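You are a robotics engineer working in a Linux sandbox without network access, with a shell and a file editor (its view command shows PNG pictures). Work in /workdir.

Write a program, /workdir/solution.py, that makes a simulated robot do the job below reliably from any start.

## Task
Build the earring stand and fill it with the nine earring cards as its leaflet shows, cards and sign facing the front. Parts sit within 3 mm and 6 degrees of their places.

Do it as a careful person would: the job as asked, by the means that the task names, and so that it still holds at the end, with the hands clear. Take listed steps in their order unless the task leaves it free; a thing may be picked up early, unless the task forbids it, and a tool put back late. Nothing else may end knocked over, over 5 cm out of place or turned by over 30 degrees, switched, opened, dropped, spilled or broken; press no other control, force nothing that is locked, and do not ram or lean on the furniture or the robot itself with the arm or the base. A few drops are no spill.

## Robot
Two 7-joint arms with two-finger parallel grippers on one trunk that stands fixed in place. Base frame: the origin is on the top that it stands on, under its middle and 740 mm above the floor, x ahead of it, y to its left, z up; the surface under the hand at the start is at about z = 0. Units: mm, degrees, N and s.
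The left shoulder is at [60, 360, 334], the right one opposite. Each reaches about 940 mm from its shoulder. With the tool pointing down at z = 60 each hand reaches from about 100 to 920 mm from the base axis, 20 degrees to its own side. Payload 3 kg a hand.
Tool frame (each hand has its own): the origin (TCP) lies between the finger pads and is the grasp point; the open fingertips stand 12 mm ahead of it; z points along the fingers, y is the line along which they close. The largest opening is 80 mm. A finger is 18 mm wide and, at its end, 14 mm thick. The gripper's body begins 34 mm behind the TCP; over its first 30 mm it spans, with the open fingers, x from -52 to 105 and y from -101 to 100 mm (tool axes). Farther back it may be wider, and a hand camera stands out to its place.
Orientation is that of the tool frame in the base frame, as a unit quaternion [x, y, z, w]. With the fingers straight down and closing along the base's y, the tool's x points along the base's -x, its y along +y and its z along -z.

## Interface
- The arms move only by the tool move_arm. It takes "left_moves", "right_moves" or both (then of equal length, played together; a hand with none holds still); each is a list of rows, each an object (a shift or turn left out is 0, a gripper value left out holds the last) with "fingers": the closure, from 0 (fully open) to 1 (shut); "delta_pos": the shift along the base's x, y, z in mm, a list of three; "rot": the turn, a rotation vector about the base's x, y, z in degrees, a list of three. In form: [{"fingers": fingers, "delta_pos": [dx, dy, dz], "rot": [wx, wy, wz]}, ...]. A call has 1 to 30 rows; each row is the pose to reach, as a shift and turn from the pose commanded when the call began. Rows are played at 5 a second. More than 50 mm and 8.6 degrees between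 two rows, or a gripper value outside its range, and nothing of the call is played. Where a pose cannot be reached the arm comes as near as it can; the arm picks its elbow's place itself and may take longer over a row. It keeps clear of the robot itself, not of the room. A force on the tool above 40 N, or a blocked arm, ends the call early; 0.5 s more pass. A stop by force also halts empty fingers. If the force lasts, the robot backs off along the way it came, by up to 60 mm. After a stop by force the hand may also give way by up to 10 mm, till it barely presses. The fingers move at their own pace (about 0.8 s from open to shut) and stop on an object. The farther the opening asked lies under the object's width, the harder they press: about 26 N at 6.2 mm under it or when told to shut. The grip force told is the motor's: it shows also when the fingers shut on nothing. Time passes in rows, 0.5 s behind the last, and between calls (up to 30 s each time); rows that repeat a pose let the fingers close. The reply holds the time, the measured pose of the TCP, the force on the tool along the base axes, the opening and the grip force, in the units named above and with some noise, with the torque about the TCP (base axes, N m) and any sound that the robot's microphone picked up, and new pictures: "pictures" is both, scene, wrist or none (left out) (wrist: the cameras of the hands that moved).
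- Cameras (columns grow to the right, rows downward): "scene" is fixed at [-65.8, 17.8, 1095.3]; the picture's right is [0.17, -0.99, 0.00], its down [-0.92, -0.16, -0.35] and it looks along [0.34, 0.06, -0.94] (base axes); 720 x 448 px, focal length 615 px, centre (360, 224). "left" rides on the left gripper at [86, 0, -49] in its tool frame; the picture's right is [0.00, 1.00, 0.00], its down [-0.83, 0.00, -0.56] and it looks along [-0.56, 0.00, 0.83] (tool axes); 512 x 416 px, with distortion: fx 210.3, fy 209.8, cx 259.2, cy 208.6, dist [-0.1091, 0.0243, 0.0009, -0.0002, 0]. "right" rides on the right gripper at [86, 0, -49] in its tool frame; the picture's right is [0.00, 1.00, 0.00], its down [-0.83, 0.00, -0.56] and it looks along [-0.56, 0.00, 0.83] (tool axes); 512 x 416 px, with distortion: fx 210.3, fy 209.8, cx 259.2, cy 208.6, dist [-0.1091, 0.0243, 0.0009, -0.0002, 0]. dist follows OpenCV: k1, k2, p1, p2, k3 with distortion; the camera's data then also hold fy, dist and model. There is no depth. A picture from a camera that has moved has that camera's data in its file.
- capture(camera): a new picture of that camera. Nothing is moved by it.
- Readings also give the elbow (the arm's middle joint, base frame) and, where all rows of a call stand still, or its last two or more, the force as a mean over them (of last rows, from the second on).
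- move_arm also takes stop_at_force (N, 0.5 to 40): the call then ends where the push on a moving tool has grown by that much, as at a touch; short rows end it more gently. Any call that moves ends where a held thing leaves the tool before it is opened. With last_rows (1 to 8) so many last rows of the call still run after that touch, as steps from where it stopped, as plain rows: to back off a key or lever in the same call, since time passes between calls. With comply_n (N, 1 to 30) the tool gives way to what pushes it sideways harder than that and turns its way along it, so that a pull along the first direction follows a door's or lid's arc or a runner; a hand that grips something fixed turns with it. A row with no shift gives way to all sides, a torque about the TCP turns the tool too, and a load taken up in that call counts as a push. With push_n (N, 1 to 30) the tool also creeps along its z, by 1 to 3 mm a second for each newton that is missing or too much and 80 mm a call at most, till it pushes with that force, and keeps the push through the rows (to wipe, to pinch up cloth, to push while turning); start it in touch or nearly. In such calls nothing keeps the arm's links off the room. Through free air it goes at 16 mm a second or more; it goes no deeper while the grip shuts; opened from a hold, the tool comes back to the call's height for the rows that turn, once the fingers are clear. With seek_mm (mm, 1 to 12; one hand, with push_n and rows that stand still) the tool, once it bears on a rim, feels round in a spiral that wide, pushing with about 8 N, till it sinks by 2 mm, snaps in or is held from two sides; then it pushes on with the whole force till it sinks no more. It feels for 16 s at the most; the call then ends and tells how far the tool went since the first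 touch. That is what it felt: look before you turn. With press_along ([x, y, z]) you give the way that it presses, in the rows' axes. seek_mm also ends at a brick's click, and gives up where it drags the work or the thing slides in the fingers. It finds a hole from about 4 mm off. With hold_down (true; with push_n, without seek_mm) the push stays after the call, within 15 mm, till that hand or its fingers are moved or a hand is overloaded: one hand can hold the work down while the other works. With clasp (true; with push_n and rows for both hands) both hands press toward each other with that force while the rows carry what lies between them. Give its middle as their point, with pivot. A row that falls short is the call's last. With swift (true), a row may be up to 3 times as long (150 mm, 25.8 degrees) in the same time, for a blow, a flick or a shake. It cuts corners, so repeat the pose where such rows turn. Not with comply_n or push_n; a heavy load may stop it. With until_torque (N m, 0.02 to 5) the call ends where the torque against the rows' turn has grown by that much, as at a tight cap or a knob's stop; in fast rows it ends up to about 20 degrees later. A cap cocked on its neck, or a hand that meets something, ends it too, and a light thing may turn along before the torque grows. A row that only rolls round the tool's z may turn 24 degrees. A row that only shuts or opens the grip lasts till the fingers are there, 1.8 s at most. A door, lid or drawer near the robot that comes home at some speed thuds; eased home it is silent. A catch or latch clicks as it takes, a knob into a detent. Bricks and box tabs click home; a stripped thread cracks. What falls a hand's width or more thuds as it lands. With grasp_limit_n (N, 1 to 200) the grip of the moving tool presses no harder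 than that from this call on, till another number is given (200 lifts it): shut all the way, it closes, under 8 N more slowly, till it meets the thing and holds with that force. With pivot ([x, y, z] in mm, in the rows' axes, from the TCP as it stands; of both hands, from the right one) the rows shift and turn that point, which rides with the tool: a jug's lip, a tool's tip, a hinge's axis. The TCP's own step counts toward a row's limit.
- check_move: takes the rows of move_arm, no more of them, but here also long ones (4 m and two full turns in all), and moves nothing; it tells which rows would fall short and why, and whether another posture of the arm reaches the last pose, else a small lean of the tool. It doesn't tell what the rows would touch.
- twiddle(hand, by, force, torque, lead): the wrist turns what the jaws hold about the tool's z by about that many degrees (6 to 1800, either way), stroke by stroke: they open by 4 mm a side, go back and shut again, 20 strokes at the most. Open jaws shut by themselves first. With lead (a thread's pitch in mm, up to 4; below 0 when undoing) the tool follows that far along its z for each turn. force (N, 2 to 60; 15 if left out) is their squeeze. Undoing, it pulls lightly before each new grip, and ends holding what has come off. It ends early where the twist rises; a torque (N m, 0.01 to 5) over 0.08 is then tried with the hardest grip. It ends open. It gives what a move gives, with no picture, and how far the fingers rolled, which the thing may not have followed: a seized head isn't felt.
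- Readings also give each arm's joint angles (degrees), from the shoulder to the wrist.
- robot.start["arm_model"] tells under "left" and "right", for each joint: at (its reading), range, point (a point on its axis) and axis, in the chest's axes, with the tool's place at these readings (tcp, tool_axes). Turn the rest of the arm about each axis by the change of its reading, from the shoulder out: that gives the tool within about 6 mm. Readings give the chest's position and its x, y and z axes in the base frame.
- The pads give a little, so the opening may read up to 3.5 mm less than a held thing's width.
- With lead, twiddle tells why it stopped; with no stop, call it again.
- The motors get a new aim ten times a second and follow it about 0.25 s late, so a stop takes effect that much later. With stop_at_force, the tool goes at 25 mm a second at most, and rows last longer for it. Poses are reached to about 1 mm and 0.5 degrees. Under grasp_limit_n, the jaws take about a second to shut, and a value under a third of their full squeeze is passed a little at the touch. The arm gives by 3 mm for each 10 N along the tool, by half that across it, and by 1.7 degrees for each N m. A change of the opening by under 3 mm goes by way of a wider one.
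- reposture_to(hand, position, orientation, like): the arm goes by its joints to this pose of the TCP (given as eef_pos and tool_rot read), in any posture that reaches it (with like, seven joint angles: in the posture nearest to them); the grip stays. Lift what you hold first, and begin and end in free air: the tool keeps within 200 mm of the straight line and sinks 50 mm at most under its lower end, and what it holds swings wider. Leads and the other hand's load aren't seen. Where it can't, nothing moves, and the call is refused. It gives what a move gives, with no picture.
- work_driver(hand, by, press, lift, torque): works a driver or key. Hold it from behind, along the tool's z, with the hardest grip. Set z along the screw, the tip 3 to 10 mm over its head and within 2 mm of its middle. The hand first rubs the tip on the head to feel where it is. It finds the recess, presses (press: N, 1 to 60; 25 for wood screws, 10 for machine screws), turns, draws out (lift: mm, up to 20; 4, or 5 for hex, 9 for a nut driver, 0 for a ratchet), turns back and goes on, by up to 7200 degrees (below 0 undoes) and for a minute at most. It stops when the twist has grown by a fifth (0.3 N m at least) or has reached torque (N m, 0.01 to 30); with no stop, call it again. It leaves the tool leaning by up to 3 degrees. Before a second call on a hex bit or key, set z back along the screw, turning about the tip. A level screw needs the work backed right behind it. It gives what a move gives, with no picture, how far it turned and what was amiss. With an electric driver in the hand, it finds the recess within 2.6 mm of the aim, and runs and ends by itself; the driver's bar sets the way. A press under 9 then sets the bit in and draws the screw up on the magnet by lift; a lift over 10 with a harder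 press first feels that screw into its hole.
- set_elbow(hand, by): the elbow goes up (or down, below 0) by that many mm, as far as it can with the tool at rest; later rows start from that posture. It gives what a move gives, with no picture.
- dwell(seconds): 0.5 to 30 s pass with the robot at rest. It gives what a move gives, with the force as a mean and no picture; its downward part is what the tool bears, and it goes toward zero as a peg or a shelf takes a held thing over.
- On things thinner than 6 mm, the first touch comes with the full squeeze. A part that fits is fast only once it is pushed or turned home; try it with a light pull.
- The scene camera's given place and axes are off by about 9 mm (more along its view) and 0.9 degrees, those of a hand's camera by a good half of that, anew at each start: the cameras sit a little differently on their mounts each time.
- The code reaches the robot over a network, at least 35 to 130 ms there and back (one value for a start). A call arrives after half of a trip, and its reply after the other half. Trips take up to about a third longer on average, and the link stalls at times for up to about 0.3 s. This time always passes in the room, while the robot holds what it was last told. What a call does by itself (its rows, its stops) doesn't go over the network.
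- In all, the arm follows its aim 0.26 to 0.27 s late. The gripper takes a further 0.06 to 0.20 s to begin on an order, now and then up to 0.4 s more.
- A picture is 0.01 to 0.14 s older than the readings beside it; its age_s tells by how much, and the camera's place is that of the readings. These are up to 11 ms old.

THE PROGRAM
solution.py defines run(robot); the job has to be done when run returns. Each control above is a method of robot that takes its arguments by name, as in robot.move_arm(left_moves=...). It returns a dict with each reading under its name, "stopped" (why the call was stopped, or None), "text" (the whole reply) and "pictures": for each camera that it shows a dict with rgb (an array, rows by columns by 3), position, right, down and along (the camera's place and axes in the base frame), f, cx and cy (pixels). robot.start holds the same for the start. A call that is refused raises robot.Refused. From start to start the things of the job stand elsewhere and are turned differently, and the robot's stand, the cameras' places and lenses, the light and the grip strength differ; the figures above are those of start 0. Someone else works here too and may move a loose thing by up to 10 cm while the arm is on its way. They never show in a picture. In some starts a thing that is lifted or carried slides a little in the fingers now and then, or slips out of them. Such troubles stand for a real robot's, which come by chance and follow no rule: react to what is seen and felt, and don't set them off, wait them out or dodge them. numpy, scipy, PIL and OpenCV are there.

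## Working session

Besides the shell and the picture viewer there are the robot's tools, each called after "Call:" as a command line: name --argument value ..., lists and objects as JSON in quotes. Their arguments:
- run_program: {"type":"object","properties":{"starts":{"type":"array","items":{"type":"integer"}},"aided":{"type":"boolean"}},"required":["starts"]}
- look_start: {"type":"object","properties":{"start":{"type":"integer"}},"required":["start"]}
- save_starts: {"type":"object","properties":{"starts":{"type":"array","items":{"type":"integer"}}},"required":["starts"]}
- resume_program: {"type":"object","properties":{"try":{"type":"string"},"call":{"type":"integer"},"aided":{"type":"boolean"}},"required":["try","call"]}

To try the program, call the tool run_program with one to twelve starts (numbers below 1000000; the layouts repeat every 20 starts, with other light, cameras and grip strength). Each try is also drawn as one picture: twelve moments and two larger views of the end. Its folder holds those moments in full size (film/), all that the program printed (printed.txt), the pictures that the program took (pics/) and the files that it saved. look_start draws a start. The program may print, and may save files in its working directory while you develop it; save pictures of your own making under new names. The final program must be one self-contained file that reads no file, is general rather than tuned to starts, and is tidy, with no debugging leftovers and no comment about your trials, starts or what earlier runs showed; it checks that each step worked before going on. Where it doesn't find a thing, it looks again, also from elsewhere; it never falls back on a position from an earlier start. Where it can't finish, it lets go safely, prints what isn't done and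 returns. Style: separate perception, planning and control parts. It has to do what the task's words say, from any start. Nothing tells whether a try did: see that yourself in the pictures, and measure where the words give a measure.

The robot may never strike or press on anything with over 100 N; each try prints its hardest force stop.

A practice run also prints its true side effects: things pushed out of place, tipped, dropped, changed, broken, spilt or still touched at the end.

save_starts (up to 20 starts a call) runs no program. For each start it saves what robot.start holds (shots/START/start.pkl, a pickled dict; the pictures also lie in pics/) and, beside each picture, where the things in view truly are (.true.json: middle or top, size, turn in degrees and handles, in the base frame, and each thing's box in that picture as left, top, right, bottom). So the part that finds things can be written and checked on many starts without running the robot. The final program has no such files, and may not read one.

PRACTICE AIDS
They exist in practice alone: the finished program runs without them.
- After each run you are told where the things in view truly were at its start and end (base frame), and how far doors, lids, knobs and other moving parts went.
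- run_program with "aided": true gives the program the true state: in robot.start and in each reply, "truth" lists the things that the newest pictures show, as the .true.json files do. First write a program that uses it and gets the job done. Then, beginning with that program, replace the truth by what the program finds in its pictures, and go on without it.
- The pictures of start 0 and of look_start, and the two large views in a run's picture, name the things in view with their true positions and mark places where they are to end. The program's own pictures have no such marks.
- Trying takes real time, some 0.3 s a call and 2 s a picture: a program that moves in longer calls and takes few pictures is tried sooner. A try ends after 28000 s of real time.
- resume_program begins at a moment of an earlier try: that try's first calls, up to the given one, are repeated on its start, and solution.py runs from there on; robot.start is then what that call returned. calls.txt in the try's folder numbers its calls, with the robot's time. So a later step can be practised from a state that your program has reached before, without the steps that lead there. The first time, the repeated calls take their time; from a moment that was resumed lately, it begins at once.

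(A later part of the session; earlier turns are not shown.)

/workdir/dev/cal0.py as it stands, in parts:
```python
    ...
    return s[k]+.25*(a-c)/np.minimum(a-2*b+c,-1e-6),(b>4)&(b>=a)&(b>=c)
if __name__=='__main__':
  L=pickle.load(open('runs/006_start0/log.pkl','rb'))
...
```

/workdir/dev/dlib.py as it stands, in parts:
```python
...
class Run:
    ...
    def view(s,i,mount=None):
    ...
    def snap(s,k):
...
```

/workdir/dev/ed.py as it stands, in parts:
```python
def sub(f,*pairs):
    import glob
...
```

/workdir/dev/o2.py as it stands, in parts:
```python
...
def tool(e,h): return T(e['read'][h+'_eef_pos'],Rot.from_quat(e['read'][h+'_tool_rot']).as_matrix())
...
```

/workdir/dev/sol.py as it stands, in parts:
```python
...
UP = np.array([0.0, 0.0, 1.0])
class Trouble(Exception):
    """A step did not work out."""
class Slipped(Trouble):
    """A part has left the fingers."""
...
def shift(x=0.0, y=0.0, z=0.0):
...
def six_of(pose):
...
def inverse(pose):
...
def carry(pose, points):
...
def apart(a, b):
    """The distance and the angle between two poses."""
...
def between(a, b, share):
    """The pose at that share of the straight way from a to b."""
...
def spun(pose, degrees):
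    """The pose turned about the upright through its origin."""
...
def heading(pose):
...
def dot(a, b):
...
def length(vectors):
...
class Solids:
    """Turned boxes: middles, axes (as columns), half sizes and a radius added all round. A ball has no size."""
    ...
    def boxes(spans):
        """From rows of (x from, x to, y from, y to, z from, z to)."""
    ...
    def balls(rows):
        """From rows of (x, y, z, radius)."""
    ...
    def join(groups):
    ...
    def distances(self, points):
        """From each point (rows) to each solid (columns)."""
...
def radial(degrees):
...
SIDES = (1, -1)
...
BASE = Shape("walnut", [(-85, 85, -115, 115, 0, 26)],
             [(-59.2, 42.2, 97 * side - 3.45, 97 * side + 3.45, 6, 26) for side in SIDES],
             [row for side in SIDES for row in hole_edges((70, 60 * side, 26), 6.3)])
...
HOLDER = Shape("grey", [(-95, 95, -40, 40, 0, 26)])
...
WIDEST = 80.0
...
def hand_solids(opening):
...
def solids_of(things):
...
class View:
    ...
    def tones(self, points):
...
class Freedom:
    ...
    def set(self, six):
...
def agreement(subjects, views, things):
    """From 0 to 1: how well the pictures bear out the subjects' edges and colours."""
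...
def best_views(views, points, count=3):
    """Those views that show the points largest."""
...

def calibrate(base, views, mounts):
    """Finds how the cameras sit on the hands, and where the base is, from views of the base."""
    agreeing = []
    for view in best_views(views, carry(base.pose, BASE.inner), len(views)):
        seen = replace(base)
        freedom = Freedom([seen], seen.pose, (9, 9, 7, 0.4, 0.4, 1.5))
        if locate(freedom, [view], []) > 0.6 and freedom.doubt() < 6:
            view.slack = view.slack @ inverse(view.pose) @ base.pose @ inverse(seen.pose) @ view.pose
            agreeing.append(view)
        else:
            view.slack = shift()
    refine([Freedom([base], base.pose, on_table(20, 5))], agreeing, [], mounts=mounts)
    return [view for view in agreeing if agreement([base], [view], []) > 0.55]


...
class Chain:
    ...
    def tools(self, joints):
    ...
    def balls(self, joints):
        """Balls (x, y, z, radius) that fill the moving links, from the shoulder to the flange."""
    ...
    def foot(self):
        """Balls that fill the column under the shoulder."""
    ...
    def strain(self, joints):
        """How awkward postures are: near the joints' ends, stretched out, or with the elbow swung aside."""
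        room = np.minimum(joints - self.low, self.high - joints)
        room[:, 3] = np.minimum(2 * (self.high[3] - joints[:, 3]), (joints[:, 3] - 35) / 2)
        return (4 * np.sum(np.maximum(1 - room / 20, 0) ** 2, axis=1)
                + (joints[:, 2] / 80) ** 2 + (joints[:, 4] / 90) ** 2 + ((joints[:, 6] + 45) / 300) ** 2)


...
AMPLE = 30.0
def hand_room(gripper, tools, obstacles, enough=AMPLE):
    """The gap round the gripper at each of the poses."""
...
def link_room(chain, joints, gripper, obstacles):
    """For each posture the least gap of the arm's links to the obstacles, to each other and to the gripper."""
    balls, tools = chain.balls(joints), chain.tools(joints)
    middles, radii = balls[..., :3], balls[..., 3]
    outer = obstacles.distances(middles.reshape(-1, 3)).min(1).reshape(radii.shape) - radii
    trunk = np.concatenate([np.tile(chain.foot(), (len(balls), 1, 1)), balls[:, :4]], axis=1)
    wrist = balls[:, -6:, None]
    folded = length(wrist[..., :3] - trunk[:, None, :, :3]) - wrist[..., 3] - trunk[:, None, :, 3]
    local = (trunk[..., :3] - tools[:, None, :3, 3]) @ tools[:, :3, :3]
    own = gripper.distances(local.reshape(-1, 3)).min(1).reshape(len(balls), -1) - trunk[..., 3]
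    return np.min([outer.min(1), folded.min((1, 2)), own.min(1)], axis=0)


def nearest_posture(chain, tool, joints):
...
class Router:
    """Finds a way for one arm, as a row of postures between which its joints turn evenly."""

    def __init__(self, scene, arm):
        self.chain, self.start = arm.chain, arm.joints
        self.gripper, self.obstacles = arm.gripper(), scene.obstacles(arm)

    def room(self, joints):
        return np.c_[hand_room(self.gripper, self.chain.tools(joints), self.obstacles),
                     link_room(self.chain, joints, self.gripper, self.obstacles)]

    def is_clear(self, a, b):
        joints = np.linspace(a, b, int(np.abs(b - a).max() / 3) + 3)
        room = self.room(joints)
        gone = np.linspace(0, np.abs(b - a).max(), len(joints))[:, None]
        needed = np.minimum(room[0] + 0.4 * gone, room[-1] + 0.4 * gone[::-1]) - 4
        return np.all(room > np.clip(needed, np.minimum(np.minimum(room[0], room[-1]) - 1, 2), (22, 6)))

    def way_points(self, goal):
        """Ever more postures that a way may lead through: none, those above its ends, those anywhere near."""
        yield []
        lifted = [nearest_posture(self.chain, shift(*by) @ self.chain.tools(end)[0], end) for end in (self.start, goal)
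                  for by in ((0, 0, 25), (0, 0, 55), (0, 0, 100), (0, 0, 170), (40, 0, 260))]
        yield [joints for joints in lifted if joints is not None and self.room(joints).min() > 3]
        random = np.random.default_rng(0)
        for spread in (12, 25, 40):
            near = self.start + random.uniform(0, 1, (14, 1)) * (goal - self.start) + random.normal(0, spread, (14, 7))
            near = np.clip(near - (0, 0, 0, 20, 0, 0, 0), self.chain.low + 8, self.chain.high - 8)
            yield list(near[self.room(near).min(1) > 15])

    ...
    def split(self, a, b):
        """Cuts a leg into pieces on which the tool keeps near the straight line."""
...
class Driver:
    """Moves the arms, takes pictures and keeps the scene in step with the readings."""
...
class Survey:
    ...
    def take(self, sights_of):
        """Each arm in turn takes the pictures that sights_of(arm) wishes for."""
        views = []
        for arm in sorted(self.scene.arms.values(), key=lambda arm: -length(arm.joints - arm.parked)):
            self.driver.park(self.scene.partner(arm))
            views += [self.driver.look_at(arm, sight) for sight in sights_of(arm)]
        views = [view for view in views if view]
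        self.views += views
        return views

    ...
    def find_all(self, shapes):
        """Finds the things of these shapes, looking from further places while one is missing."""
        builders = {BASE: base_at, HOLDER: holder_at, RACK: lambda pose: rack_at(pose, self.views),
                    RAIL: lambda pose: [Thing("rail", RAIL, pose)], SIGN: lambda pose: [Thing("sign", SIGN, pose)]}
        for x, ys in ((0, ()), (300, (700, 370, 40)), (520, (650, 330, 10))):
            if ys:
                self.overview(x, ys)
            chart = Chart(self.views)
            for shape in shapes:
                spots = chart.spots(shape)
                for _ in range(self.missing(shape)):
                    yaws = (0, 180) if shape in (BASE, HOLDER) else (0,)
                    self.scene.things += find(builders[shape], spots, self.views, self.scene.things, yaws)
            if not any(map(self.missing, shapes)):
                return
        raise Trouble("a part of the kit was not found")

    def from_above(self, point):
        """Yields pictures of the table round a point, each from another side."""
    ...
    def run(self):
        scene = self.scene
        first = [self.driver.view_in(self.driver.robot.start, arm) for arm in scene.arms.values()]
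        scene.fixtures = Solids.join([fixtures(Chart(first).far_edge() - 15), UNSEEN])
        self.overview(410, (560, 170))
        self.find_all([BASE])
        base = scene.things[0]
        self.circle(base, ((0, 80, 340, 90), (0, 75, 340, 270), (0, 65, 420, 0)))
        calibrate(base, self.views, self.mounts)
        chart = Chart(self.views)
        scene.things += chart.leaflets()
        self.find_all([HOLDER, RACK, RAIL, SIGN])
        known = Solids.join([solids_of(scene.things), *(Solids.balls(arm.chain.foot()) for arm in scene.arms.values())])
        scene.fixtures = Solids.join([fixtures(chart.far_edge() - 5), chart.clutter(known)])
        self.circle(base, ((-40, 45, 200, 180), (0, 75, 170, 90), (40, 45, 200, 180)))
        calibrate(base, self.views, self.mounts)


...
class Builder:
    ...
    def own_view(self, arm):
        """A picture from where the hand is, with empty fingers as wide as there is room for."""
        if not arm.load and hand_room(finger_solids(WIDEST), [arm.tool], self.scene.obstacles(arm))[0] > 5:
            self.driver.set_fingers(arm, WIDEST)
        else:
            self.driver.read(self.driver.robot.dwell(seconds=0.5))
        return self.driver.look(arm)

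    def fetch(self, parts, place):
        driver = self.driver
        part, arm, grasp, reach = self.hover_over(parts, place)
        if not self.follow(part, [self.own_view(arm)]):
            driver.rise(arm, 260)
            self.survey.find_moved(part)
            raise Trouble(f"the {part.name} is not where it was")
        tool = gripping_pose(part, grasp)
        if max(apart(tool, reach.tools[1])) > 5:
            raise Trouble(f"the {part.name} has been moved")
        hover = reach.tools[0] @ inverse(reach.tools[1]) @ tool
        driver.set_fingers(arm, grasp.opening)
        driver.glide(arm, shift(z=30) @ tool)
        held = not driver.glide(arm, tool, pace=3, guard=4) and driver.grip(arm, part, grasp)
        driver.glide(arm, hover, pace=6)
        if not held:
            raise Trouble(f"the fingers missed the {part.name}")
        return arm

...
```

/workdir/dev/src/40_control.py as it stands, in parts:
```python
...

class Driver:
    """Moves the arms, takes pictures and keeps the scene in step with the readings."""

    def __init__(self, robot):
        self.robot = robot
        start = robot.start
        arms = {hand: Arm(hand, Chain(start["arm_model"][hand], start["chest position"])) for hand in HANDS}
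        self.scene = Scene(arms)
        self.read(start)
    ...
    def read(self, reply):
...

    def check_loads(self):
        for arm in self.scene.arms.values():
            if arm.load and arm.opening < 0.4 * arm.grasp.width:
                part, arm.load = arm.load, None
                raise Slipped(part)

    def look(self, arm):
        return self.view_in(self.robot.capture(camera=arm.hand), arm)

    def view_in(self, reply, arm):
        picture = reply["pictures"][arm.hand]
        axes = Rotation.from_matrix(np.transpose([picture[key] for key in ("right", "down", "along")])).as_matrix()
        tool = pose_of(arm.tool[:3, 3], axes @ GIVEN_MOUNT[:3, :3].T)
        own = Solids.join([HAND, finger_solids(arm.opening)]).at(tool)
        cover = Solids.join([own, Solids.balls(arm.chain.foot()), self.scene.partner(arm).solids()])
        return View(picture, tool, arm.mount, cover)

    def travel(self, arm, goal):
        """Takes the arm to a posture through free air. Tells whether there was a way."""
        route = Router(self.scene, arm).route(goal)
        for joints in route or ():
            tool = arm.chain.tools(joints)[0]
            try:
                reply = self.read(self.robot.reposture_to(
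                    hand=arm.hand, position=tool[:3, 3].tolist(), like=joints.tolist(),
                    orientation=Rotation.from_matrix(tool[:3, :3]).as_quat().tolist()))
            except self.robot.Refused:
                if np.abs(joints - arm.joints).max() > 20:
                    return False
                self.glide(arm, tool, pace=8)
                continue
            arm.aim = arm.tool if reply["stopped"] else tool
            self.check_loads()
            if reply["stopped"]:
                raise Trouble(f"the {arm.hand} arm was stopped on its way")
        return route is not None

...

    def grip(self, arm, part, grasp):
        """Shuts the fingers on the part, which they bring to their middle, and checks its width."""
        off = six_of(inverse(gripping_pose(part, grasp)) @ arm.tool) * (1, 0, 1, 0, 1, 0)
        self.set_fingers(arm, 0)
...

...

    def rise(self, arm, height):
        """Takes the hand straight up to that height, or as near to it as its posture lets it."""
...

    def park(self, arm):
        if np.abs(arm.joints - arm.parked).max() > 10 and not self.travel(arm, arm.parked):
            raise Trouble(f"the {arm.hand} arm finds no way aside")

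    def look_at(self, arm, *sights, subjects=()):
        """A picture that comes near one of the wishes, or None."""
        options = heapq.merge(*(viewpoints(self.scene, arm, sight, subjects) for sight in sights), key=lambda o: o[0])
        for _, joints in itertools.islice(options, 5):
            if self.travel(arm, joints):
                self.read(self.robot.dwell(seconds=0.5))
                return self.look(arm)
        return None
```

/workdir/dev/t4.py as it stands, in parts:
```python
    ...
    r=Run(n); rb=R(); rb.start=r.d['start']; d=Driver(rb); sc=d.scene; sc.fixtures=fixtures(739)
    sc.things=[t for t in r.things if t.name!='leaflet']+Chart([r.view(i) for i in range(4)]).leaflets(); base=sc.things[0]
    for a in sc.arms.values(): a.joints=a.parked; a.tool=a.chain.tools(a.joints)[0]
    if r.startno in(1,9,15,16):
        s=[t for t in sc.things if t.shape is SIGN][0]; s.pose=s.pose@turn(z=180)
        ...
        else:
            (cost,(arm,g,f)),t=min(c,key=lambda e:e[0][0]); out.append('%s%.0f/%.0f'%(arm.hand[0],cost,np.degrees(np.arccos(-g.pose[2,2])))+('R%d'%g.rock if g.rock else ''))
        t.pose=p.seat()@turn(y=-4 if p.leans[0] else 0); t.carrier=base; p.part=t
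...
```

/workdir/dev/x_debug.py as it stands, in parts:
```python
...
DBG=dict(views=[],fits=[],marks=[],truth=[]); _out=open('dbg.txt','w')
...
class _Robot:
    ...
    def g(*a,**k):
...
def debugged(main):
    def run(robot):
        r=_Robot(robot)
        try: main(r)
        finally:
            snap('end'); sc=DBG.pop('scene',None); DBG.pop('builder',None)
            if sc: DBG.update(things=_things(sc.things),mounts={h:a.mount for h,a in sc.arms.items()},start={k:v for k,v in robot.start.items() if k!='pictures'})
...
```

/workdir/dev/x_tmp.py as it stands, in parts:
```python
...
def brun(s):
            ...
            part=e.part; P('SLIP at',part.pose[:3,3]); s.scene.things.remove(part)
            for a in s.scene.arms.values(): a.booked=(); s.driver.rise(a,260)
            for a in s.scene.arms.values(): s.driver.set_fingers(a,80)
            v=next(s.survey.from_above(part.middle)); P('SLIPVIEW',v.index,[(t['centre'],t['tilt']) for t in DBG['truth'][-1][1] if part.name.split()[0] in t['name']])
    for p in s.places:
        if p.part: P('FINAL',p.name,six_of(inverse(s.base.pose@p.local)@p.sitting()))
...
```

View /workdir/runs/016_start11/film.png

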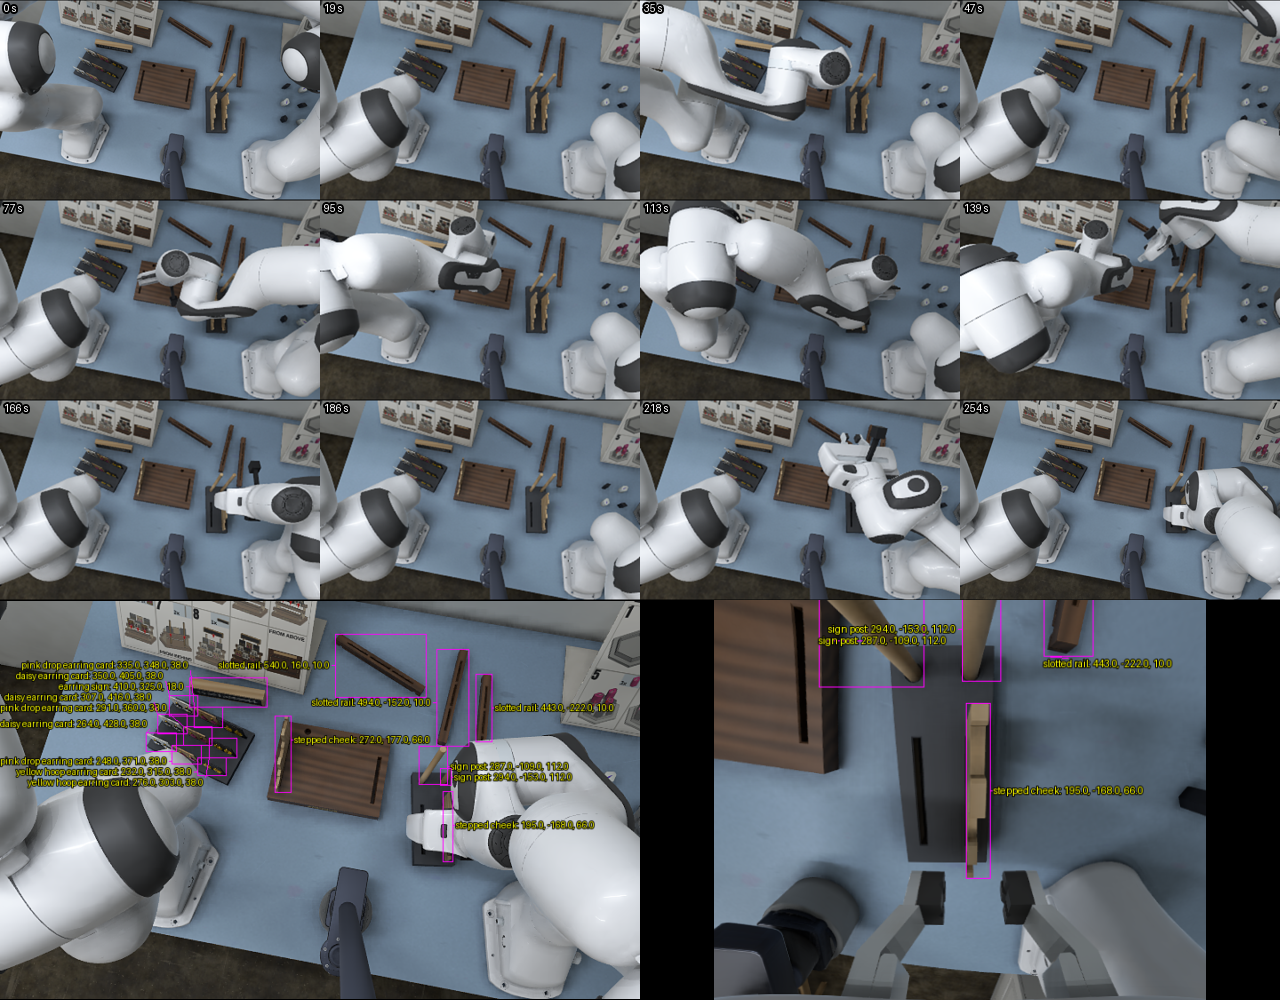

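```bash
cd /workdir; cat > dev/t7.py <<'E'
from dlib import *
import re
class R: pass
def cats(sc,arm,J):
    ch=arm.chain; b=ch.balls(J); T=ch.tools(J); g=hand_solids(80)
    trunk=np.concatenate([np.tile(ch.foot(),(len(b),1,1)),b[:,:5]],1)
    w=b[:,9:,None]; f=length(w[...,:3]-trunk[:,None,:,:3])-w[...,3]-trunk[:,None,:,3]
    loc=(trunk[...,:3]-T[:,None,:3,3])@T[:,:3,:3]
    own=g.distances(loc.reshape(-1,3)).min(1).reshape(len(b),-1)-trunk[...,3]
    mast=Solids.boxes([(-70,45,-45,45,0,1200)]); th=Solids.join([solids_of(sc.things),Solids.boxes([(-500,1500,-2000,2000,-100,0)])])
    lk=lambda o:(o.distances(b[...,:3].reshape(-1,3)).min(1).reshape(len(b),-1)-b[...,3]).min(1)
    return dict(fold=f.min((1,2)),own=own.min(1),lmast=lk(mast),hmast=hand_room(g,T,mast,300),lth=lk(th),hth=hand_room(g,T,th,300))
if __name__=='__main__':
  seen=set()
  for f in sorted(glob.glob('runs/01[1-6]*/dbg.txt')):
    L=[l for l in open(f) if l.startswith('REFUSED') and l.count('[')==2]
    if not L: continue
    n=f.split('/')[1].replace('start',''); r=Run(n); rb=R(); rb.start=r.d['start']; sc=Driver(rb).scene; sc.things=r.things
    for l in L:
        a,b=[np.array(eval(x)) for x in re.findall(r'\[.*?\]',l)]; arm=sc.arms['left' if ' left ' in l else 'right']
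        c=cats(sc,arm,np.linspace(a,b,15))
        print(n,arm.hand[0],b.round().astype(int),' '.join('%s %d/%d/%d'%(k,v[0],v.min(),v[-1]) for k,v in c.items() if v.min()<90))
  print(arm.chain.low,arm.chain.high)
  for n,k,h in(('16_11',2,'right'),('16_11',3,'right'),('16_11',4,'right'),('16_4',12,'left')):
    sc,_,_=Run(n).snap(k); arm=sc.arms[h]; print(arm.joints,{k:v.round() for k,v in cats(sc,arm,arm.joints[None]).items()})
E
dev/py dev/t7.py
```

```text
012_0 l [  69  -86   -1  162  -19   76 -147] fold 60/60/88 lmast 44/44/143 hmast 92/65/94
012_0 l [  49  -89   -1  164   -3   73 -177] fold 60/60/96 lmast 44/44/185
012_0 l [104 -79 -10 142 -36 107 -66] fold 60/60/149 lmast 44/26/161 hmast 92/89/141
012_0 l [  48  -88  -10  163   -4   73 -191] fold 60/60/99 lmast 44/44/205
012_1 r [  51  -87   -2  164   -3   71 -177] fold 67/67/97
012_3 l [  69  -86   -1  162  -18   77 -147] fold 59/59/88 lmast 45/45/145 hmast 94/66/95
012_3 l [  49  -90   -1  164   -3   73 -177] fold 59/59/96 lmast 45/45/186
012_3 l [103 -79  -9 142 -36 107 -67] fold 59/59/149 lmast 45/27/162
012_3 l [  48  -88  -10  163   -4   73 -191] fold 59/59/99 lmast 45/45/205
012_5 r [  51  -86   -2  164   -3   70 -177] fold 70/70/98
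012_9 r [  51  -86   -2  164   -3   70 -177] fold 72/72/98
013_12 r [ 39  55  64  72 -70  74 -75] hth 228/50/80
013_12 r [ 42  45  39  84 -49  40  39] hth 133/32/39
013_12 r [ 36  64  66  70 -68  70  49] hth 133/49/54
013_12 r [ 39  65  66  66 -69  73  59] hth 133/43/43
013_12 r [ 46  64  48  60 -52  60  31] lmast 80/80/91 lth 143/87/87 hth 59/38/38
013_12 r [ 48  36  32  92 -44  41 -87] lmast 70/69/69 hth 162/34/34
013_13 r [  50  -87   -2  164   -3   71 -177] fold 66/66/97 hth 53/53/247
014_3 l [  69  -86   -1  163  -18   77 -147] fold 60/60/87 lmast 46/46/145 hmast 94/66/96
014_3 l [  49  -90   -1  164   -3   73 -177] fold 60/60/96 lmast 46/46/186
014_3 l [103 -79  -9 142 -36 107 -67] fold 60/60/149 lmast 46/27/161
014_3 l [  47  -89  -10  163   -4   73 -191] fold 60/60/98 lmast 46/46/204
014_7 l [ -90   62   52  164 -123  -20   99] fold 106/22/24 lth 266/12/56 hth 276/-29/44
015_3 l [  69  -86   -1  163  -18   77 -147] fold 60/60/87 lmast 46/46/145 hmast 94/66/96
015_3 l [  49  -90   -1  164   -3   73 -177] fold 60/60/96 lmast 46/46/186
015_3 l [103 -79  -9 142 -36 107 -67] fold 60/60/149 lmast 46/28/161
015_3 l [  48  -89  -10  163   -4   73 -191] fold 60/60/98 lmast 46/46/205
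015_7 l [ -90   62   52  164 -123  -20   99] fold 105/21/23 lth 266/62/105 hth 277/-16/65
015_7 r [ 58  36  14  98 -11  47   1] lmast 54/49/49 lth 137/73/73 hth 106/58/58
016_11 l [108 -75  -7 138 -28 110 -70] lmast 24/9/138 hmast 77/61/96
016_11 l [ 28  28  54 125 -53  51 -53] lmast 57/6/6 hmast 159/59/59 hth 82/11/13
016_11 l [ 17  34  68 124 -58  59 -51] lmast 124/9/9 hmast 219/58/58 lth 99/79/113 hth 21/15/24
016_11 l [ 17  34  68 124 -58  59 -51] lmast 124/10/10 hmast 218/59/59 lth 99/79/112 hth 21/15/24
016_3 l [  69  -86   -1  162  -18   77 -147] fold 60/60/88 lmast 45/45/145 hmast 93/66/95
016_4 l [-74  75  60 165 -65  -8  47] fold 96/23/23 lth 108/58/58 hth 34/34/52
016_4 l [-62 -40  16 120  -4  73 -14] lmast 238/82/82 lth 57/57/215 hth 32/32/300
016_4 l [  8 -81 -40 154  75  44 -26] fold 219/82/82
016_4 l [-52  61  60 169 147  58 -97] fold 7/7/20 lth 75/24/24 hth 53/25/25
[-164.  -99. -164.    6. -164.  -33. -209.] [164.  99. 164. 174. 164. 179. 119.]
[  -6.2  -29.6   61.   167.5 -136.2  -21.     4.5] {'fold': array([11.]), 'own': array([28.]), 'lmast': array([51.]), 'hmast': array([60.]), 'lth': array([100.]), 'hth': array([14.])}
[  -6.7  -28.7   62.1  167.1 -137.3  -20.4    6.6] {'fold': array([11.]), 'own': array([28.]), 'lmast': array([49.]), 'hmast': array([59.]), 'lth': array([99.]), 'hth': array([14.])}
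[  -7.3  -29.5   62.5  167.  -136.4  -21.3    5.5] {'fold': array([13.]), 'own': array([29.]), 'lmast': array([48.]), 'hmast': array([58.]), 'lth': array([99.]), 'hth': array([13.])}
[-54.7  61.4  62.9 169.9 148.7  55.7 -98.4] {'fold': array([18.]), 'own': array([159.]), 'lmast': array([137.]), 'hmast': array([93.]), 'lth': array([34.]), 'hth': array([31.])}
```

View /workdir/runs/016_start6/film.png

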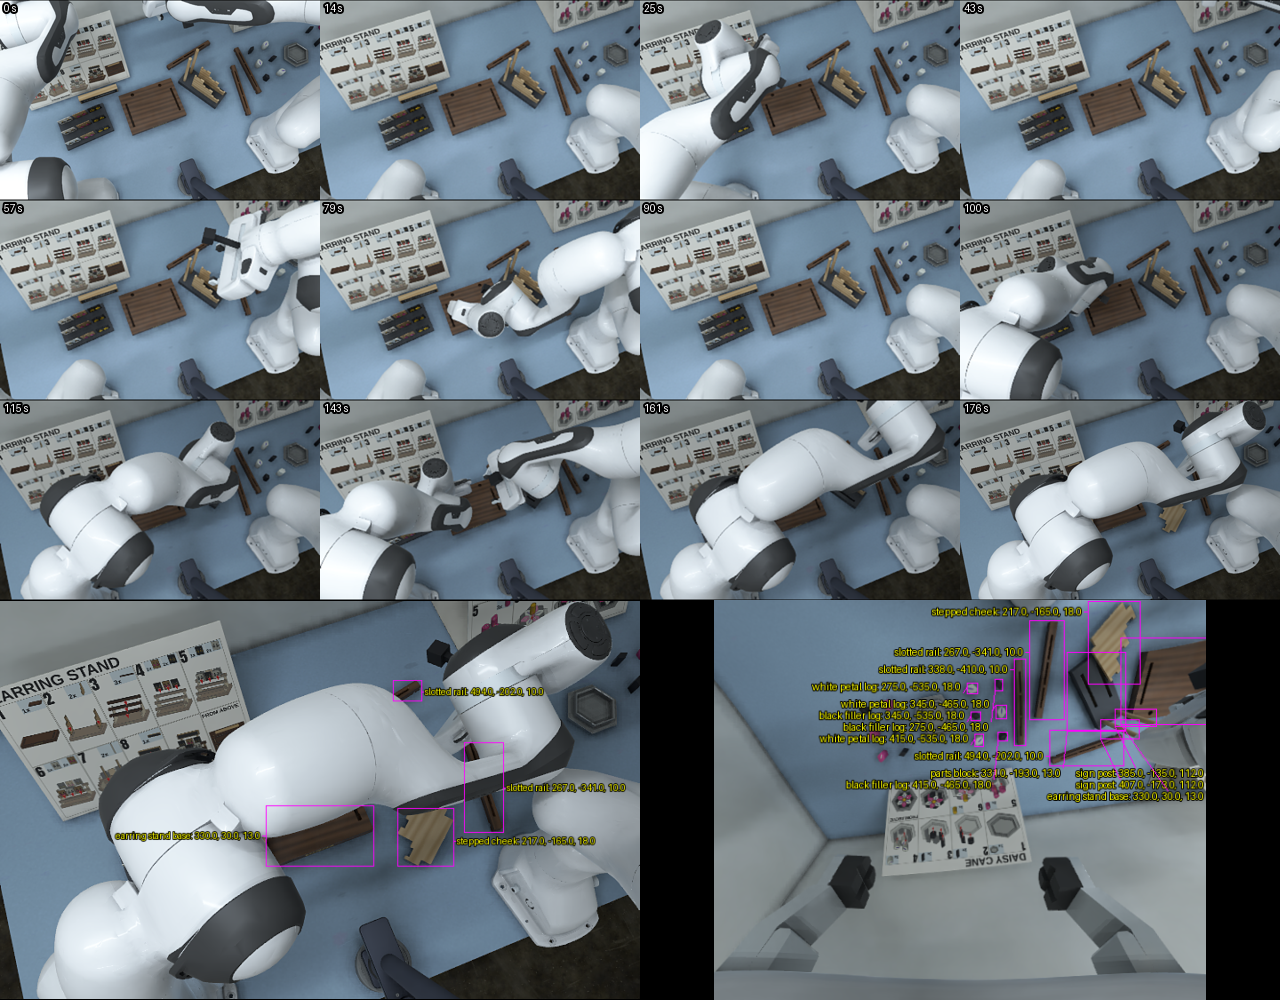

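```bash
cd /workdir; tail -12 runs/016_start6/dbg.txt | cut -c1-200; tail -8 runs/016_start6/calls.txt; tail -5 runs/016_start1/calls.txt; grep -h SEEN runs/016*/dbg.txt | tr ';' '\n' | sed -E 's/ *SEEN [0-9]+//' | awk 'NF>=4 && $NF<0.7' | sort | tr '\n' ';'; grep -h SEEN runs/016*/dbg.txt | tr ';' '\n' | wc -l; grep -h " MARK" runs/016*/dbg.txt
```

```text
 fit43 cheek [19, 20] [0.42 0.06 0.21 0.11 -0.18 0.11] agree 0.95 doubt 0.73
== right cheek call 82 t 149.0 snap 1
 plan cheek [321.52 -224.08 6. ] left grasp [-14. 0. 74.] [0.28 0. -0.96] 0.0 cost 0.4 [64. 38. 7. 102. -28. 47. -59.]
 SEEN 21 parts 1.0 201 0.91; rail 0.9 267 0.93; rail 0.7 235 0.81; rail 0.7 295 0.66
 fit44 parts block [21] [0.11 -0.38 0. 0. -0. -0.03] agree 0.94 doubt 0.66
 glide 93 l togo [-0.09 0.24 0.5 ] off [0.09 -0.24 -0.5 ] [-0.01 -0.11 0.17] F [-0.2, 0.1, -0.2] w 25.6
 grip True 5.7 F [0.3, -0.1, 0.2]
TEXT 96 reposture_to heard: thud
TROUBLE in deliver the cheek slipped out of the fingers snap 2
SLIP at [322.47 -224.59 236.27]
STOPPED 97 move_arm stopped in row 2 (left hand): the held thing left the tool; the commanded pose is now the measured one
END cpu 15 s, 22 views, 97 calls, t 176
90 163.7 s capture
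91 165.2 s move_arm
92 166.8 s move_arm
93 169.8 s move_arm
94 171.2 s move_arm
95 174.3 s move_arm
96 175.6 s reposture_to
97 176.4 s move_arm
172 309.1 s move_arm
173 312.4 s move_arm
174 313.8 s move_arm
175 316.0 s move_arm
176 319.8 s move_arm
 base 0.7 244 0.67; base 1.0 231 0.61; parts 0.6 161 0.46; parts 0.7 186 0.58; parts 0.7 214 0.62; rail 0.6 219 0.18; rail 0.7 295 0.66; rail 0.8 155 0.45; rail 1.0 172 0.55; sign 0.5 297 0.50; sign 0.6 324 0.45; sign 0.8 274 0.24; sign 0.9 263 0.44; sign 0.9 353 0.38; sign 1.0 238 0.50; sign 1.0 275 0.61; sign 1.0 292 0.61; sign 1.0 311 0.57; sign 1.0 579 0.51;142
 MARK hoop card [np.float64(0.8444444444444443), None]
 MARK drop card [np.float64(0.6074074074074074), None]
 MARK hoop card [np.float64(0.925925925925926), None]
 MARK daisy card [np.float64(0.2814814814814815), None]
```

```bash
cd /workdir; dev/py - <<'E'
from dlib import *
from t7 import cats
r=Run('16_3'); sc,pl,p=r.snap(2); a=sc.arms['right']; R=Router(sc,a)
print(a.tool.round(2),sc.arms['left'].tool[:3,3],R.room(a.joints),cats(sc,a,a.joints[None]))
for by in ((0,0,25),(0,0,55),(0,0,100),(0,0,170),(40,0,260)):
    j=nearest_posture(a.chain,shift(*by)@a.tool,a.joints); print(by,j if j is None else (j.round(),R.room(j),R.is_clear(a.joints,j),R.is_clear(j,a.parked)))
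E
grep -n -E "fit|==" runs/016_start9/dbg.txt | head -14 | cut -c1-150
```

```text
[[  0.47  -0.81   0.36 242.3 ]
 [ -0.84  -0.28   0.47  63.8 ]
 [ -0.28  -0.52  -0.81 224.2 ]
 [  0.     0.     0.     1.  ]] [352.  177.  151.3] [[24.42 18.44]] {'fold': array([73.69]), 'own': array([203.83]), 'lmast': array([18.44]), 'hmast': array([54.82]), 'lth': array([184.71]), 'hth': array([128.98])}
(0, 0, 25) (array([ 28., -17.,  39., 163.,  -9.,  -5., -35.]), array([[24.66, 11.54]]), np.True_, np.False_)
(0, 0, 55) (array([ 39., -21.,  30., 162.,  -3.,   2., -41.]), array([[24.56, -0.07]]), np.False_, np.True_)
(0, 0, 100) (array([ 44., -28.,  27., 160.,   7.,  11., -49.]), array([[ 26.77, -14.75]]), np.False_, np.True_)
(0, 0, 170) (array([ 45., -35.,  24., 154.,  10.,  24., -53.]), array([[ 30.  , -21.38]]), np.False_, np.True_)
(40, 0, 260) (array([ 39., -36.,  21., 141.,  12.,  37., -61.]), array([[30.  ,  8.56]]), np.False_, np.True_)
1: fit0 base [3, 1, 2] [3.63 2.8 -0. -0. -0. 2.16] agree 0.58 doubt 0.81
2: fit1 base [3, 1, 2] [0.84 2.3 0. -0. -0. 1.89] agree 0.58 doubt 0.81
3: fit2 base [5] [1.64 5.93 7.8 0.05 0.15 0.14] agree 0.77 doubt 1.58
4: fit3 base [4] [2.54 6.49 7.5 0.06 -0.08 0.26] agree 0.85 doubt 1.55
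5: fit4 base [7] [1.21 -0.5 -2.75 -0.03 0.07 0.19] agree 0.86 doubt 1.58
6: fit5 base [8] [0.5 11.23 -0.92 -0.12 -0.08 0.11] agree 0.86 doubt 1.64
7: fit6 base [9] [6.67 6.32 -3.26 -0.12 0. 0.2 ] agree 0.88 doubt 1.90
8: fit7 base [3] [0. 0. 0. 0. 0. 0.] agree 0.11 doubt 2.35
9: fit8 base [1] [-2.35 0.53 -1.71 0.24 0.01 0.12] agree 0.83 doubt 1.96
10: fit9 base [6] [2.18 7.65 7.23 0.11 0.02 0.15] agree 0.70 doubt 2.20
11: fit10 base [2] [0. 0. 0. 0. 0. 0.] agree 0.28 doubt 3.18
12: fit11 parts block [8, 7, 1] [0. 0. 0. 0. 0. 0.] agree 0.27 doubt 0.77
13: fit12 parts block [8, 7, 1] [0. 0. 0. 0. 0. 0.] agree 0.18 doubt 0.81
14: fit13 parts block [8, 7, 1] [0. 0. 0. 0. 0. 0.] agree 0.34 doubt 0.65
```

```bash
cd /workdir; dev/py - <<'E'
from dlib import *
runs=['16_9','16_1','16_11','12_0','11_2']+[f'12_{s}' for s in range(3,9)]+[f'13_{s}' for s in (10,12,13,14,15,16,17,18)]+['11_19']
pts=np.array([(70+dx,60*s+dy,26) for s in(1,-1) for dx in(-2,2) for dy in (-2,2)]+[(x,97*s,26) for s in(1,-1) for x in(-55,-51,-47)],float)
for n in runs:
    r=Run(n); b=r.things[0]; V=[r.view(i) for i in range(min(16,len(r.pics)))]; o=[]
    for yaw in(0,180):
        P=carry(spun(b.pose,yaw),pts); o.append(np.mean([v.tones(P)[:,0].mean() for v in best_views(V[:10],P,4)]))
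    print(n,round(heading(b.pose)),np.round(o,2),end=' | ')
E
```

```text
16_9 -180 [-0.57 -1.75] | 16_1 0 [-1.74 -0.59] | 16_11 0 [-1.63 -0.54] | 12_0 0 [-1.82 -0.58] | 11_2 0 [-1.97 -0.53] | 12_3 0 [-1.81 -0.58] | 12_4 0 [-1.75 -0.57] | 12_5 0 [-1.73 -0.58] | 12_6 0 [-1.74 -0.54] | 12_7 0 [-1.68 -0.47] | 12_8 0 [-1.76 -0.57] | 13_10 -180 [-0.56 -1.73] | 13_12 0 [-1.77 -0.52] | 13_13 0 [-1.71 -0.56] | 13_14 0 [-1.86 -0.56] | 13_15 0 [-1.83 -0.55] | 13_16 0 [-1.77 -0.55] | 13_17 0 [-1.79 -0.56] | 13_18 0 [-1.71 -0.56] | 11_19 0 [-1.65 -0.58] | 
```

```bash
cd /workdir; dev/py - <<'E'
from ed import sub
sub('22','''def calibrate(base, views, mounts):
    """Finds how the cameras sit on the hands, and where the base is, from views of the base."""
''','''def set_facing(base, views):
    """Turns the base round if that puts its holes and the front ends of its slots where the pictures are dark."""
    def lightness(pose):
        points = carry(pose, [(x, y * side, 26) for x, y in ((68, 60), (72, 60), (-54, 97), (-48, 97)) for side in SIDES])
        return sum(view.tones(points)[:, 0].sum() for view in near)

    near = best_views(views, carry(base.pose, BASE.inner), 4)
    base.pose = min(base.pose, spun(base.pose, 180), key=lightness)


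def calibrate(base, views, mounts):
    """Finds how the cameras sit on the hands, and where the base is, from views of the base."""
''','''    return [view for view in agreeing if agreement([base], [view], []) > 0.55]
''','''    set_facing(base, agreeing)
''')
sub('50','''        calibrate(base, self.views, self.mounts)
        chart = Chart''','''        for _ in range(2):
            calibrate(base, self.views, self.mounts)
        chart = Chart''','yaws = (0, 180) if shape in (BASE, HOLDER) else (0,)','yaws = (0, 180) if shape is HOLDER else (0,)',
'''key=lambda arm: -length(arm.joints - arm.parked)):
            self.driver.park(self.scene.partner(arm))''','''key=lambda arm: -length(arm.joints - arm.parked)):
            self.driver.make_way_for(arm)''',
'''            self.driver.park(self.scene.partner(arm))
            view =''','''            self.driver.make_way_for(arm)
            view =''')
sub('51','self.driver.park(self.scene.partner(arm))','self.driver.make_way_for(arm)')
sub('30','''        return (4 * np.sum(np.maximum(1 - room / 20, 0) ** 2, axis=1)
''','''        return (4 * np.sum(np.maximum(1 - room / 20, 0) ** 2, axis=1) + (np.minimum(joints[:, 1] + 55, 0) / 10) ** 2
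''','near the joints\' ends, stretched out, or with the elbow swung aside','near the joints\' ends, stretched out, or with the elbow far back or aside')
sub('31','folded.min((1, 2)), own.min(1)]','folded.min((1, 2)) - 24, own.min(1) - 20]',
'''    """Finds a way for one arm, as a row of postures between which its joints turn evenly."""

    def __init__(self, scene, arm):
        self.chain, self.start = arm.chain, arm.joints
''','''    """Finds a way for one arm, as a row of postures between which its joints turn evenly.
    `barred` are pairs of postures between which the robot has refused to move."""

    def __init__(self, scene, arm, barred=()):
        self.chain, self.start, self.barred = arm.chain, arm.joints, barred
''','''    def room(self, joints):
        return np.c_[hand_room(self.gripper, self.chain.tools(joints), self.obstacles),''','''    def room(self, joints, enough=AMPLE):
        return np.c_[hand_room(self.gripper, self.chain.tools(joints), self.obstacles, enough),''',
'''    def is_clear(self, a, b):
''','''    def is_clear(self, a, b):
        legs = itertools.pairwise([a, *self.split(a, b)]) if self.barred else ()
        if any(np.abs(np.subtract(leg, pair)).max() < 0.1 * np.abs(leg[1] - leg[0]).max() + 1
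               for leg in legs for pair in self.barred):
            return False
''',
'''    def way_points(self, goal):
        """Ever more postures that a way may lead through: none, those above its ends, those anywhere near."""
''','''    def escape(self, joints, random):
        """Yields postures that lead from a tight one into ever more room."""
        for spread in (5, 8, 12):
            near = np.clip(random.normal(joints, spread, (40, 7)), self.chain.low + 4, self.chain.high - 4)
            joints = near[np.sqrt(np.clip(self.room(near, 120), 0, 120)).prod(1).argmax()]
            yield joints

    def way_points(self, goal):
        """Ever more postures that a way may lead through: none, those above and beside its ends, any near it."""
''','''        random = np.random.default_rng(0)
        for spread in (12, 25, 40):''','''        random = np.random.default_rng(len(self.barred))
        yield [joints for end in (self.start, goal) for joints in self.escape(end, random)]
        for spread in (12, 25, 40):''')
s=open('dev/src/40_control.py').read()
a=s.index('    def check_loads'); b=s.index('    def look(')
s=s[:a]+'''    def check_loads(self):
        for arm in self.scene.arms.values():
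            if arm.load and arm.opening < 0.4 * arm.grasp.width:
                part, arm.load = arm.load, None
                raise Slipped(part)

    def play(self, arm, rows, goal, **options):
        """Plays rows that lead the tool to the goal. Returns what stopped them or cut them short, or None."""
        reply = self.read(self.robot.move_arm(**{arm.hand + "_moves": rows}, **options))
        hindrance = reply["stopped"] or ("out of reach" if "out of reach" in reply["text"] else None)
        arm.aim = arm.tool if hindrance else goal
        if hindrance and LOST in hindrance:
            self.rest(1.0)
        return hindrance

    def rest(self, seconds=0.5):
        self.read(self.robot.dwell(seconds=seconds))

'''+s[b:]
a=s.index('    def travel'); b=s.index('    def grip(')
s=s[:a]+'''    def reposture(self, arm, joints):
        """Turns the joints evenly to a posture, or glides there if it is near. Tells whether the robot did so."""
        tool = arm.chain.tools(joints)[0]
        try:
            reply = self.read(self.robot.reposture_to(
                hand=arm.hand, position=tool[:3, 3].tolist(), like=joints.tolist(),
                orientation=Rotation.from_matrix(tool[:3, :3]).as_quat().tolist()))
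        except self.robot.Refused:
            arrived = np.abs(joints - arm.joints).max() < 20 and not self.play(arm, rows_to(arm.aim, tool, 8), tool)
        else:
            arrived = not reply["stopped"]
            arm.aim = tool if arrived else arm.tool
        self.check_loads()
        return arrived

    def travel(self, arm, goal):
        """Takes the arm to a posture through free air. Tells whether it got there."""
        barred = []
        while len(barred) < 5:
            route = Router(self.scene, arm, barred).route(goal)
            if route is None:
                break
            missed = next((joints for joints in route if not self.reposture(arm, joints)), None)
            if missed is None:
                return True
            barred.append((arm.joints, missed))
        return False

    def glide(self, arm, goal, pace=12.0, guard=None):
        """Moves the tool straight to a pose, by `pace` mm a row. Tells whether a push of `guard` N stopped it."""
        start = arm.aim
        hindrance = self.play(arm, rows_to(start, goal, pace), goal, **({"stop_at_force": guard} if guard else {}))
        self.check_loads()
        if hindrance and TOUCHED in hindrance:
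            step = (goal - start)[:3, 3]
            share = dot((arm.tool - start)[:3, 3], step) / max(dot(step, step), 1e-6)
            arm.aim = between(start, goal, np.clip(share, 0, 1))
            return True
        if hindrance and LOST in hindrance:
            return self.glide(arm, goal, pace, guard)
        if hindrance or max(apart(arm.tool, goal)) > 6:
            raise Trouble(f"the {arm.hand} hand did not get through")
        return False

    def circle_down(self, arm, down=1.8, radius=0.7):
        """Presses lightly down while going round a small circle, which eases a part off a chamfer."""
        steps = [radius * radial(60 * k) - down * min(k / 3, 1) * UP for k in range(9)] + [-down * UP] * 2
        self.play(arm, [{"delta_pos": step.tolist()} for step in steps], shift(z=-down) @ arm.aim)
        self.check_loads()

    def set_fingers(self, arm, opening):
        for _ in range(2):
            if abs(opening - arm.opening) < 1 or not self.play(arm, [{"fingers": 1 - opening / WIDEST}] * 2, arm.aim):
                return

'''+s[b:]
s=s.replace('''class Driver:''','''TOUCHED, LOST = "as much as was asked", "left the tool"


def rows_to(start, goal, pace):
    """The rows of a straight move by `pace` mm a row, and two more in which the tool settles."""
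    step = np.r_[goal[:3, 3] - start[:3, 3], six_of(goal @ inverse(start))[3:]]
    count = int(np.clip(np.ceil(max(length(step[:3]) / pace, length(step[3:]) / 3)), 1, 28))
    return [{"delta_pos": (step[:3] * share).tolist(), "rot": (step[3:] * share).tolist()}
            for share in np.minimum(np.arange(1, count + 3) / count, 1)]


class Driver:''')
a=s.index('    def rise'); b=s.index('    def look_at(')
s=s[:a]+'''    def park(self, arm):
        return np.abs(arm.joints - arm.parked).max() < 10 or self.travel(arm, arm.parked)

    def make_way_for(self, arm):
        """Parks the other arm. This one steps aside for it if need be."""
        partner = self.scene.partner(arm)
        if not (self.park(partner) or self.park(arm) and self.park(partner)):
            raise Trouble(f"the {partner.hand} arm finds no way aside")

'''+s[b:]
s=s.replace("                self.read(self.robot.dwell(seconds=0.5))\n","                self.rest()\n")
open('dev/src/40_control.py','w').write(s)
sub('51','            driver.rise(arm, 260)\n','','self.driver.read(self.driver.robot.dwell(seconds=0.5))','self.driver.rest()')
s=open('dev/x_tmp.py').read()
s=s.replace('''            for a in s.scene.arms.values(): a.booked=(); s.driver.rise(a,260)
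''','''            for a in s.scene.arms.values(): a.booked=()
            for a in s.scene.arms.values(): s.driver.make_way_for(a)
''').replace('''            v=next(s.survey.from_above(part.middle)); P('SLIPVIEW',v.index,[(t['centre'],t['tilt']) for t in DBG['truth'][-1][1] if part.name.split()[0] in t['name']])
''','''            for v in itertools.islice(s.survey.from_above(part.middle),4): P('SLIPVIEW',v.index,[(t['centre'],t['tilt']) for t in DBG['truth'][-1][1] if part.name.split()[0] in t['name']])
        except Trouble as e:
            if any(a.load for a in s.scene.arms.values()): break
''')
open('dev/x_tmp.py','w').write(s)
s=open('dev/x_debug.py').read()
s=s.replace("        try: main(r)\n","        try: main(r)\n        except Exception as e: P('CRASH',traceback.format_exc()); print('CRASH',repr(e))\n")
open('dev/x_debug.py','w').write(s)
s=open('dev/t4.py').read()
s=s.replace("(cost,(arm,g,f)),t","(cost,(_,arm,g,f)),t").replace("base=sc.things[0]\n","base=sc.things[0]\n    if abs(heading(base.pose))>90: base.pose=spun(base.pose,180)\n").replace("(10,12,13","(10,12,13").replace("+['11_19']","+['11_19','16_11']")
open('dev/t4.py','w').write(s)
E
dev/build.sh dev/x_debug.py dev/x_job.py dev/x_tmp.py; dev/py - <<'E'
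from dlib import *
r=Run('16_3'); sc,pl,p=r.snap(2); a=sc.arms['right']; t=time.time(); print(np.round(Router(sc,a).route(a.parked)),time.time()-t)
E
dev/py dev/t4.py
```

```text
[[ 28. -17.  40. 163.  -9.  -5. -35.]
 [ 49. -43.  15. 166.   7. -20. -21.]
 [  5. -42.   8. 144.   3.  39. -26.]
 [-40. -40.   0. 122.   0.  98. -30.]] 0.27192234992980957
12_0 r3/0 l2/8 r1/0 l2/0 r3/8 r1/0 r1/0 r1/0 r3/8 r4/0 r4/16 r3/16 NONE r3/0 r1/0 r1/8 l1/8 13
12_1 l3/8 l1/8 r1/16 r2/8 r4/8 r1/0 r1/0 l1/8 r1/0 r1/0 r2/0 r2/8 r3/0 r3/16 r1/8 r0/0 r2/16 13
11_2 l15/8 NONE l6/8 l4/25 l3/25 l1/16 l1/25 l2/25 l3/25 NONE NONE l4/45 l11/8 NONE l1/16 l1/16 l1/0 18
12_3 r3/0 r1/8 l1/8 l1/0 l1/8 r1/8 r1/0 r1/16 r2/8 r2/0 r3/16 r3/8 r4/16 r3/16 l1/0 r1/8 l2/0R-7 11
12_4 l3/8 l1/8 r2/16 r2/8 r3/25 r1/0 r1/0 r1/8 r1/0 r2/0 r2/0 r2/0 r11/16 r7/16 r1/8 r0/0 l1/0 14
12_5 l3/0 l1/8 r1/0 r2/8 r3/8 r1/0 r1/0 r1/0 r2/0 r2/0 r2/0 r2/8 r6/8 l5/35 r1/8 r0/0 r1/0 11
12_6 l4/0 l2/16 r1/16 l2/0 r2/8 l1/0 r1/8 r1/8 r2/0 r3/8 r2/8 r2/0 r3/8 r2/8 r1/0 l1/0 l9/0R-20 12
12_7 r3/8 r1/8 r1/0 r1/8 r2/25 r1/0 r1/8 r1/8 l1/0 l2/0 r2/8 r2/0 r3/16 r3/8 r1/0 l1/0 l4/0R-14 13
12_8 l3/0 l2/8 r1/8 l5/8 r5/8 l1/0 r1/0 r1/0 r1/0 l2/8 r1/0 r2/0 r3/8 r2/8 r1/8 r1/0 r2/0R7 12
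12_9 l3/8 l1/8 r1/16 r3/8 r6/8 r1/0 r1/0 r1/0 r1/0 r2/0 r2/0 r2/8 r6/8 r5/8 r1/8 r0/0 r2/16 12
13_10 r3/8 r1/8 r1/0 l1/8 r2/25 l1/0 r1/0 l1/8 r1/0 r3/0 r1/0 r2/8 r3/8 r2/8 r1/8 r1/0 l4/0R-14 11
13_12 NONE NONE l6/8 l5/25 l2/8 l1/16 l1/25 l2/25 l3/25 NONE NONE l4/45 l14/16 NONE l1/16 l1/16 l4/0R-7 18
13_13 l3/0 NONE r1/8 l1/8 r3/16 r1/0 r1/0 l1/8 r1/0 r2/0 r2/0 r2/0 r3/0 l3/25 l1/0 r1/16 r2/0R7 11
13_14 NONE r3/0 r2/0 r2/8 r2/16 l2/25 l2/25 l4/35 l4/45 NONE l6/25 NONE NONE l15/0 l1/8 l1/8 l1/0 15
13_15 l8/0 r2/8 r2/8 r1/0 r1/8 l2/25 l2/8 l3/25 l4/45 NONE l5/25 NONE NONE l10/35 l1/0 l1/0 l1/16 12
13_16 r3/0 l1/8 r1/8 r1/0 r2/16 r1/0 r1/8 r1/8 r2/8 r2/0 r3/8 r3/8 r4/16 r3/8 r1/0 l1/0 l1/8 12
13_17 r3/0 l1/8 r1/16 l1/8 r1/16 r1/0 r1/8 r1/0 r2/0 r5/16 r3/16 r3/16 r6/16 r6/8 r1/0 l1/0 l2/0 12
13_18 l3/0 NONE r1/16 r1/16 r2/8 r1/0 r1/8 r1/0 r3/8 r1/0 r4/16 r2/8 r6/16 r4/8 r1/8 r1/8 l1/8 10
11_19 l3/8 l1/8 r1/0 r2/8 r5/8 r1/16 r1/0 r1/8 r1/0 r3/0 r2/0 r2/8 r5/8 r5/16 r1/8 r0/0 r1/0 14
16_11 r1/0 l4/16 r1/0 r1/0 r1/8 r1/16 r1/8 r1/0 r3/16 r5/0 r5/25 r3/16 l10/8 r5/16 l1/0 l1/8 r5/0R14 14
```

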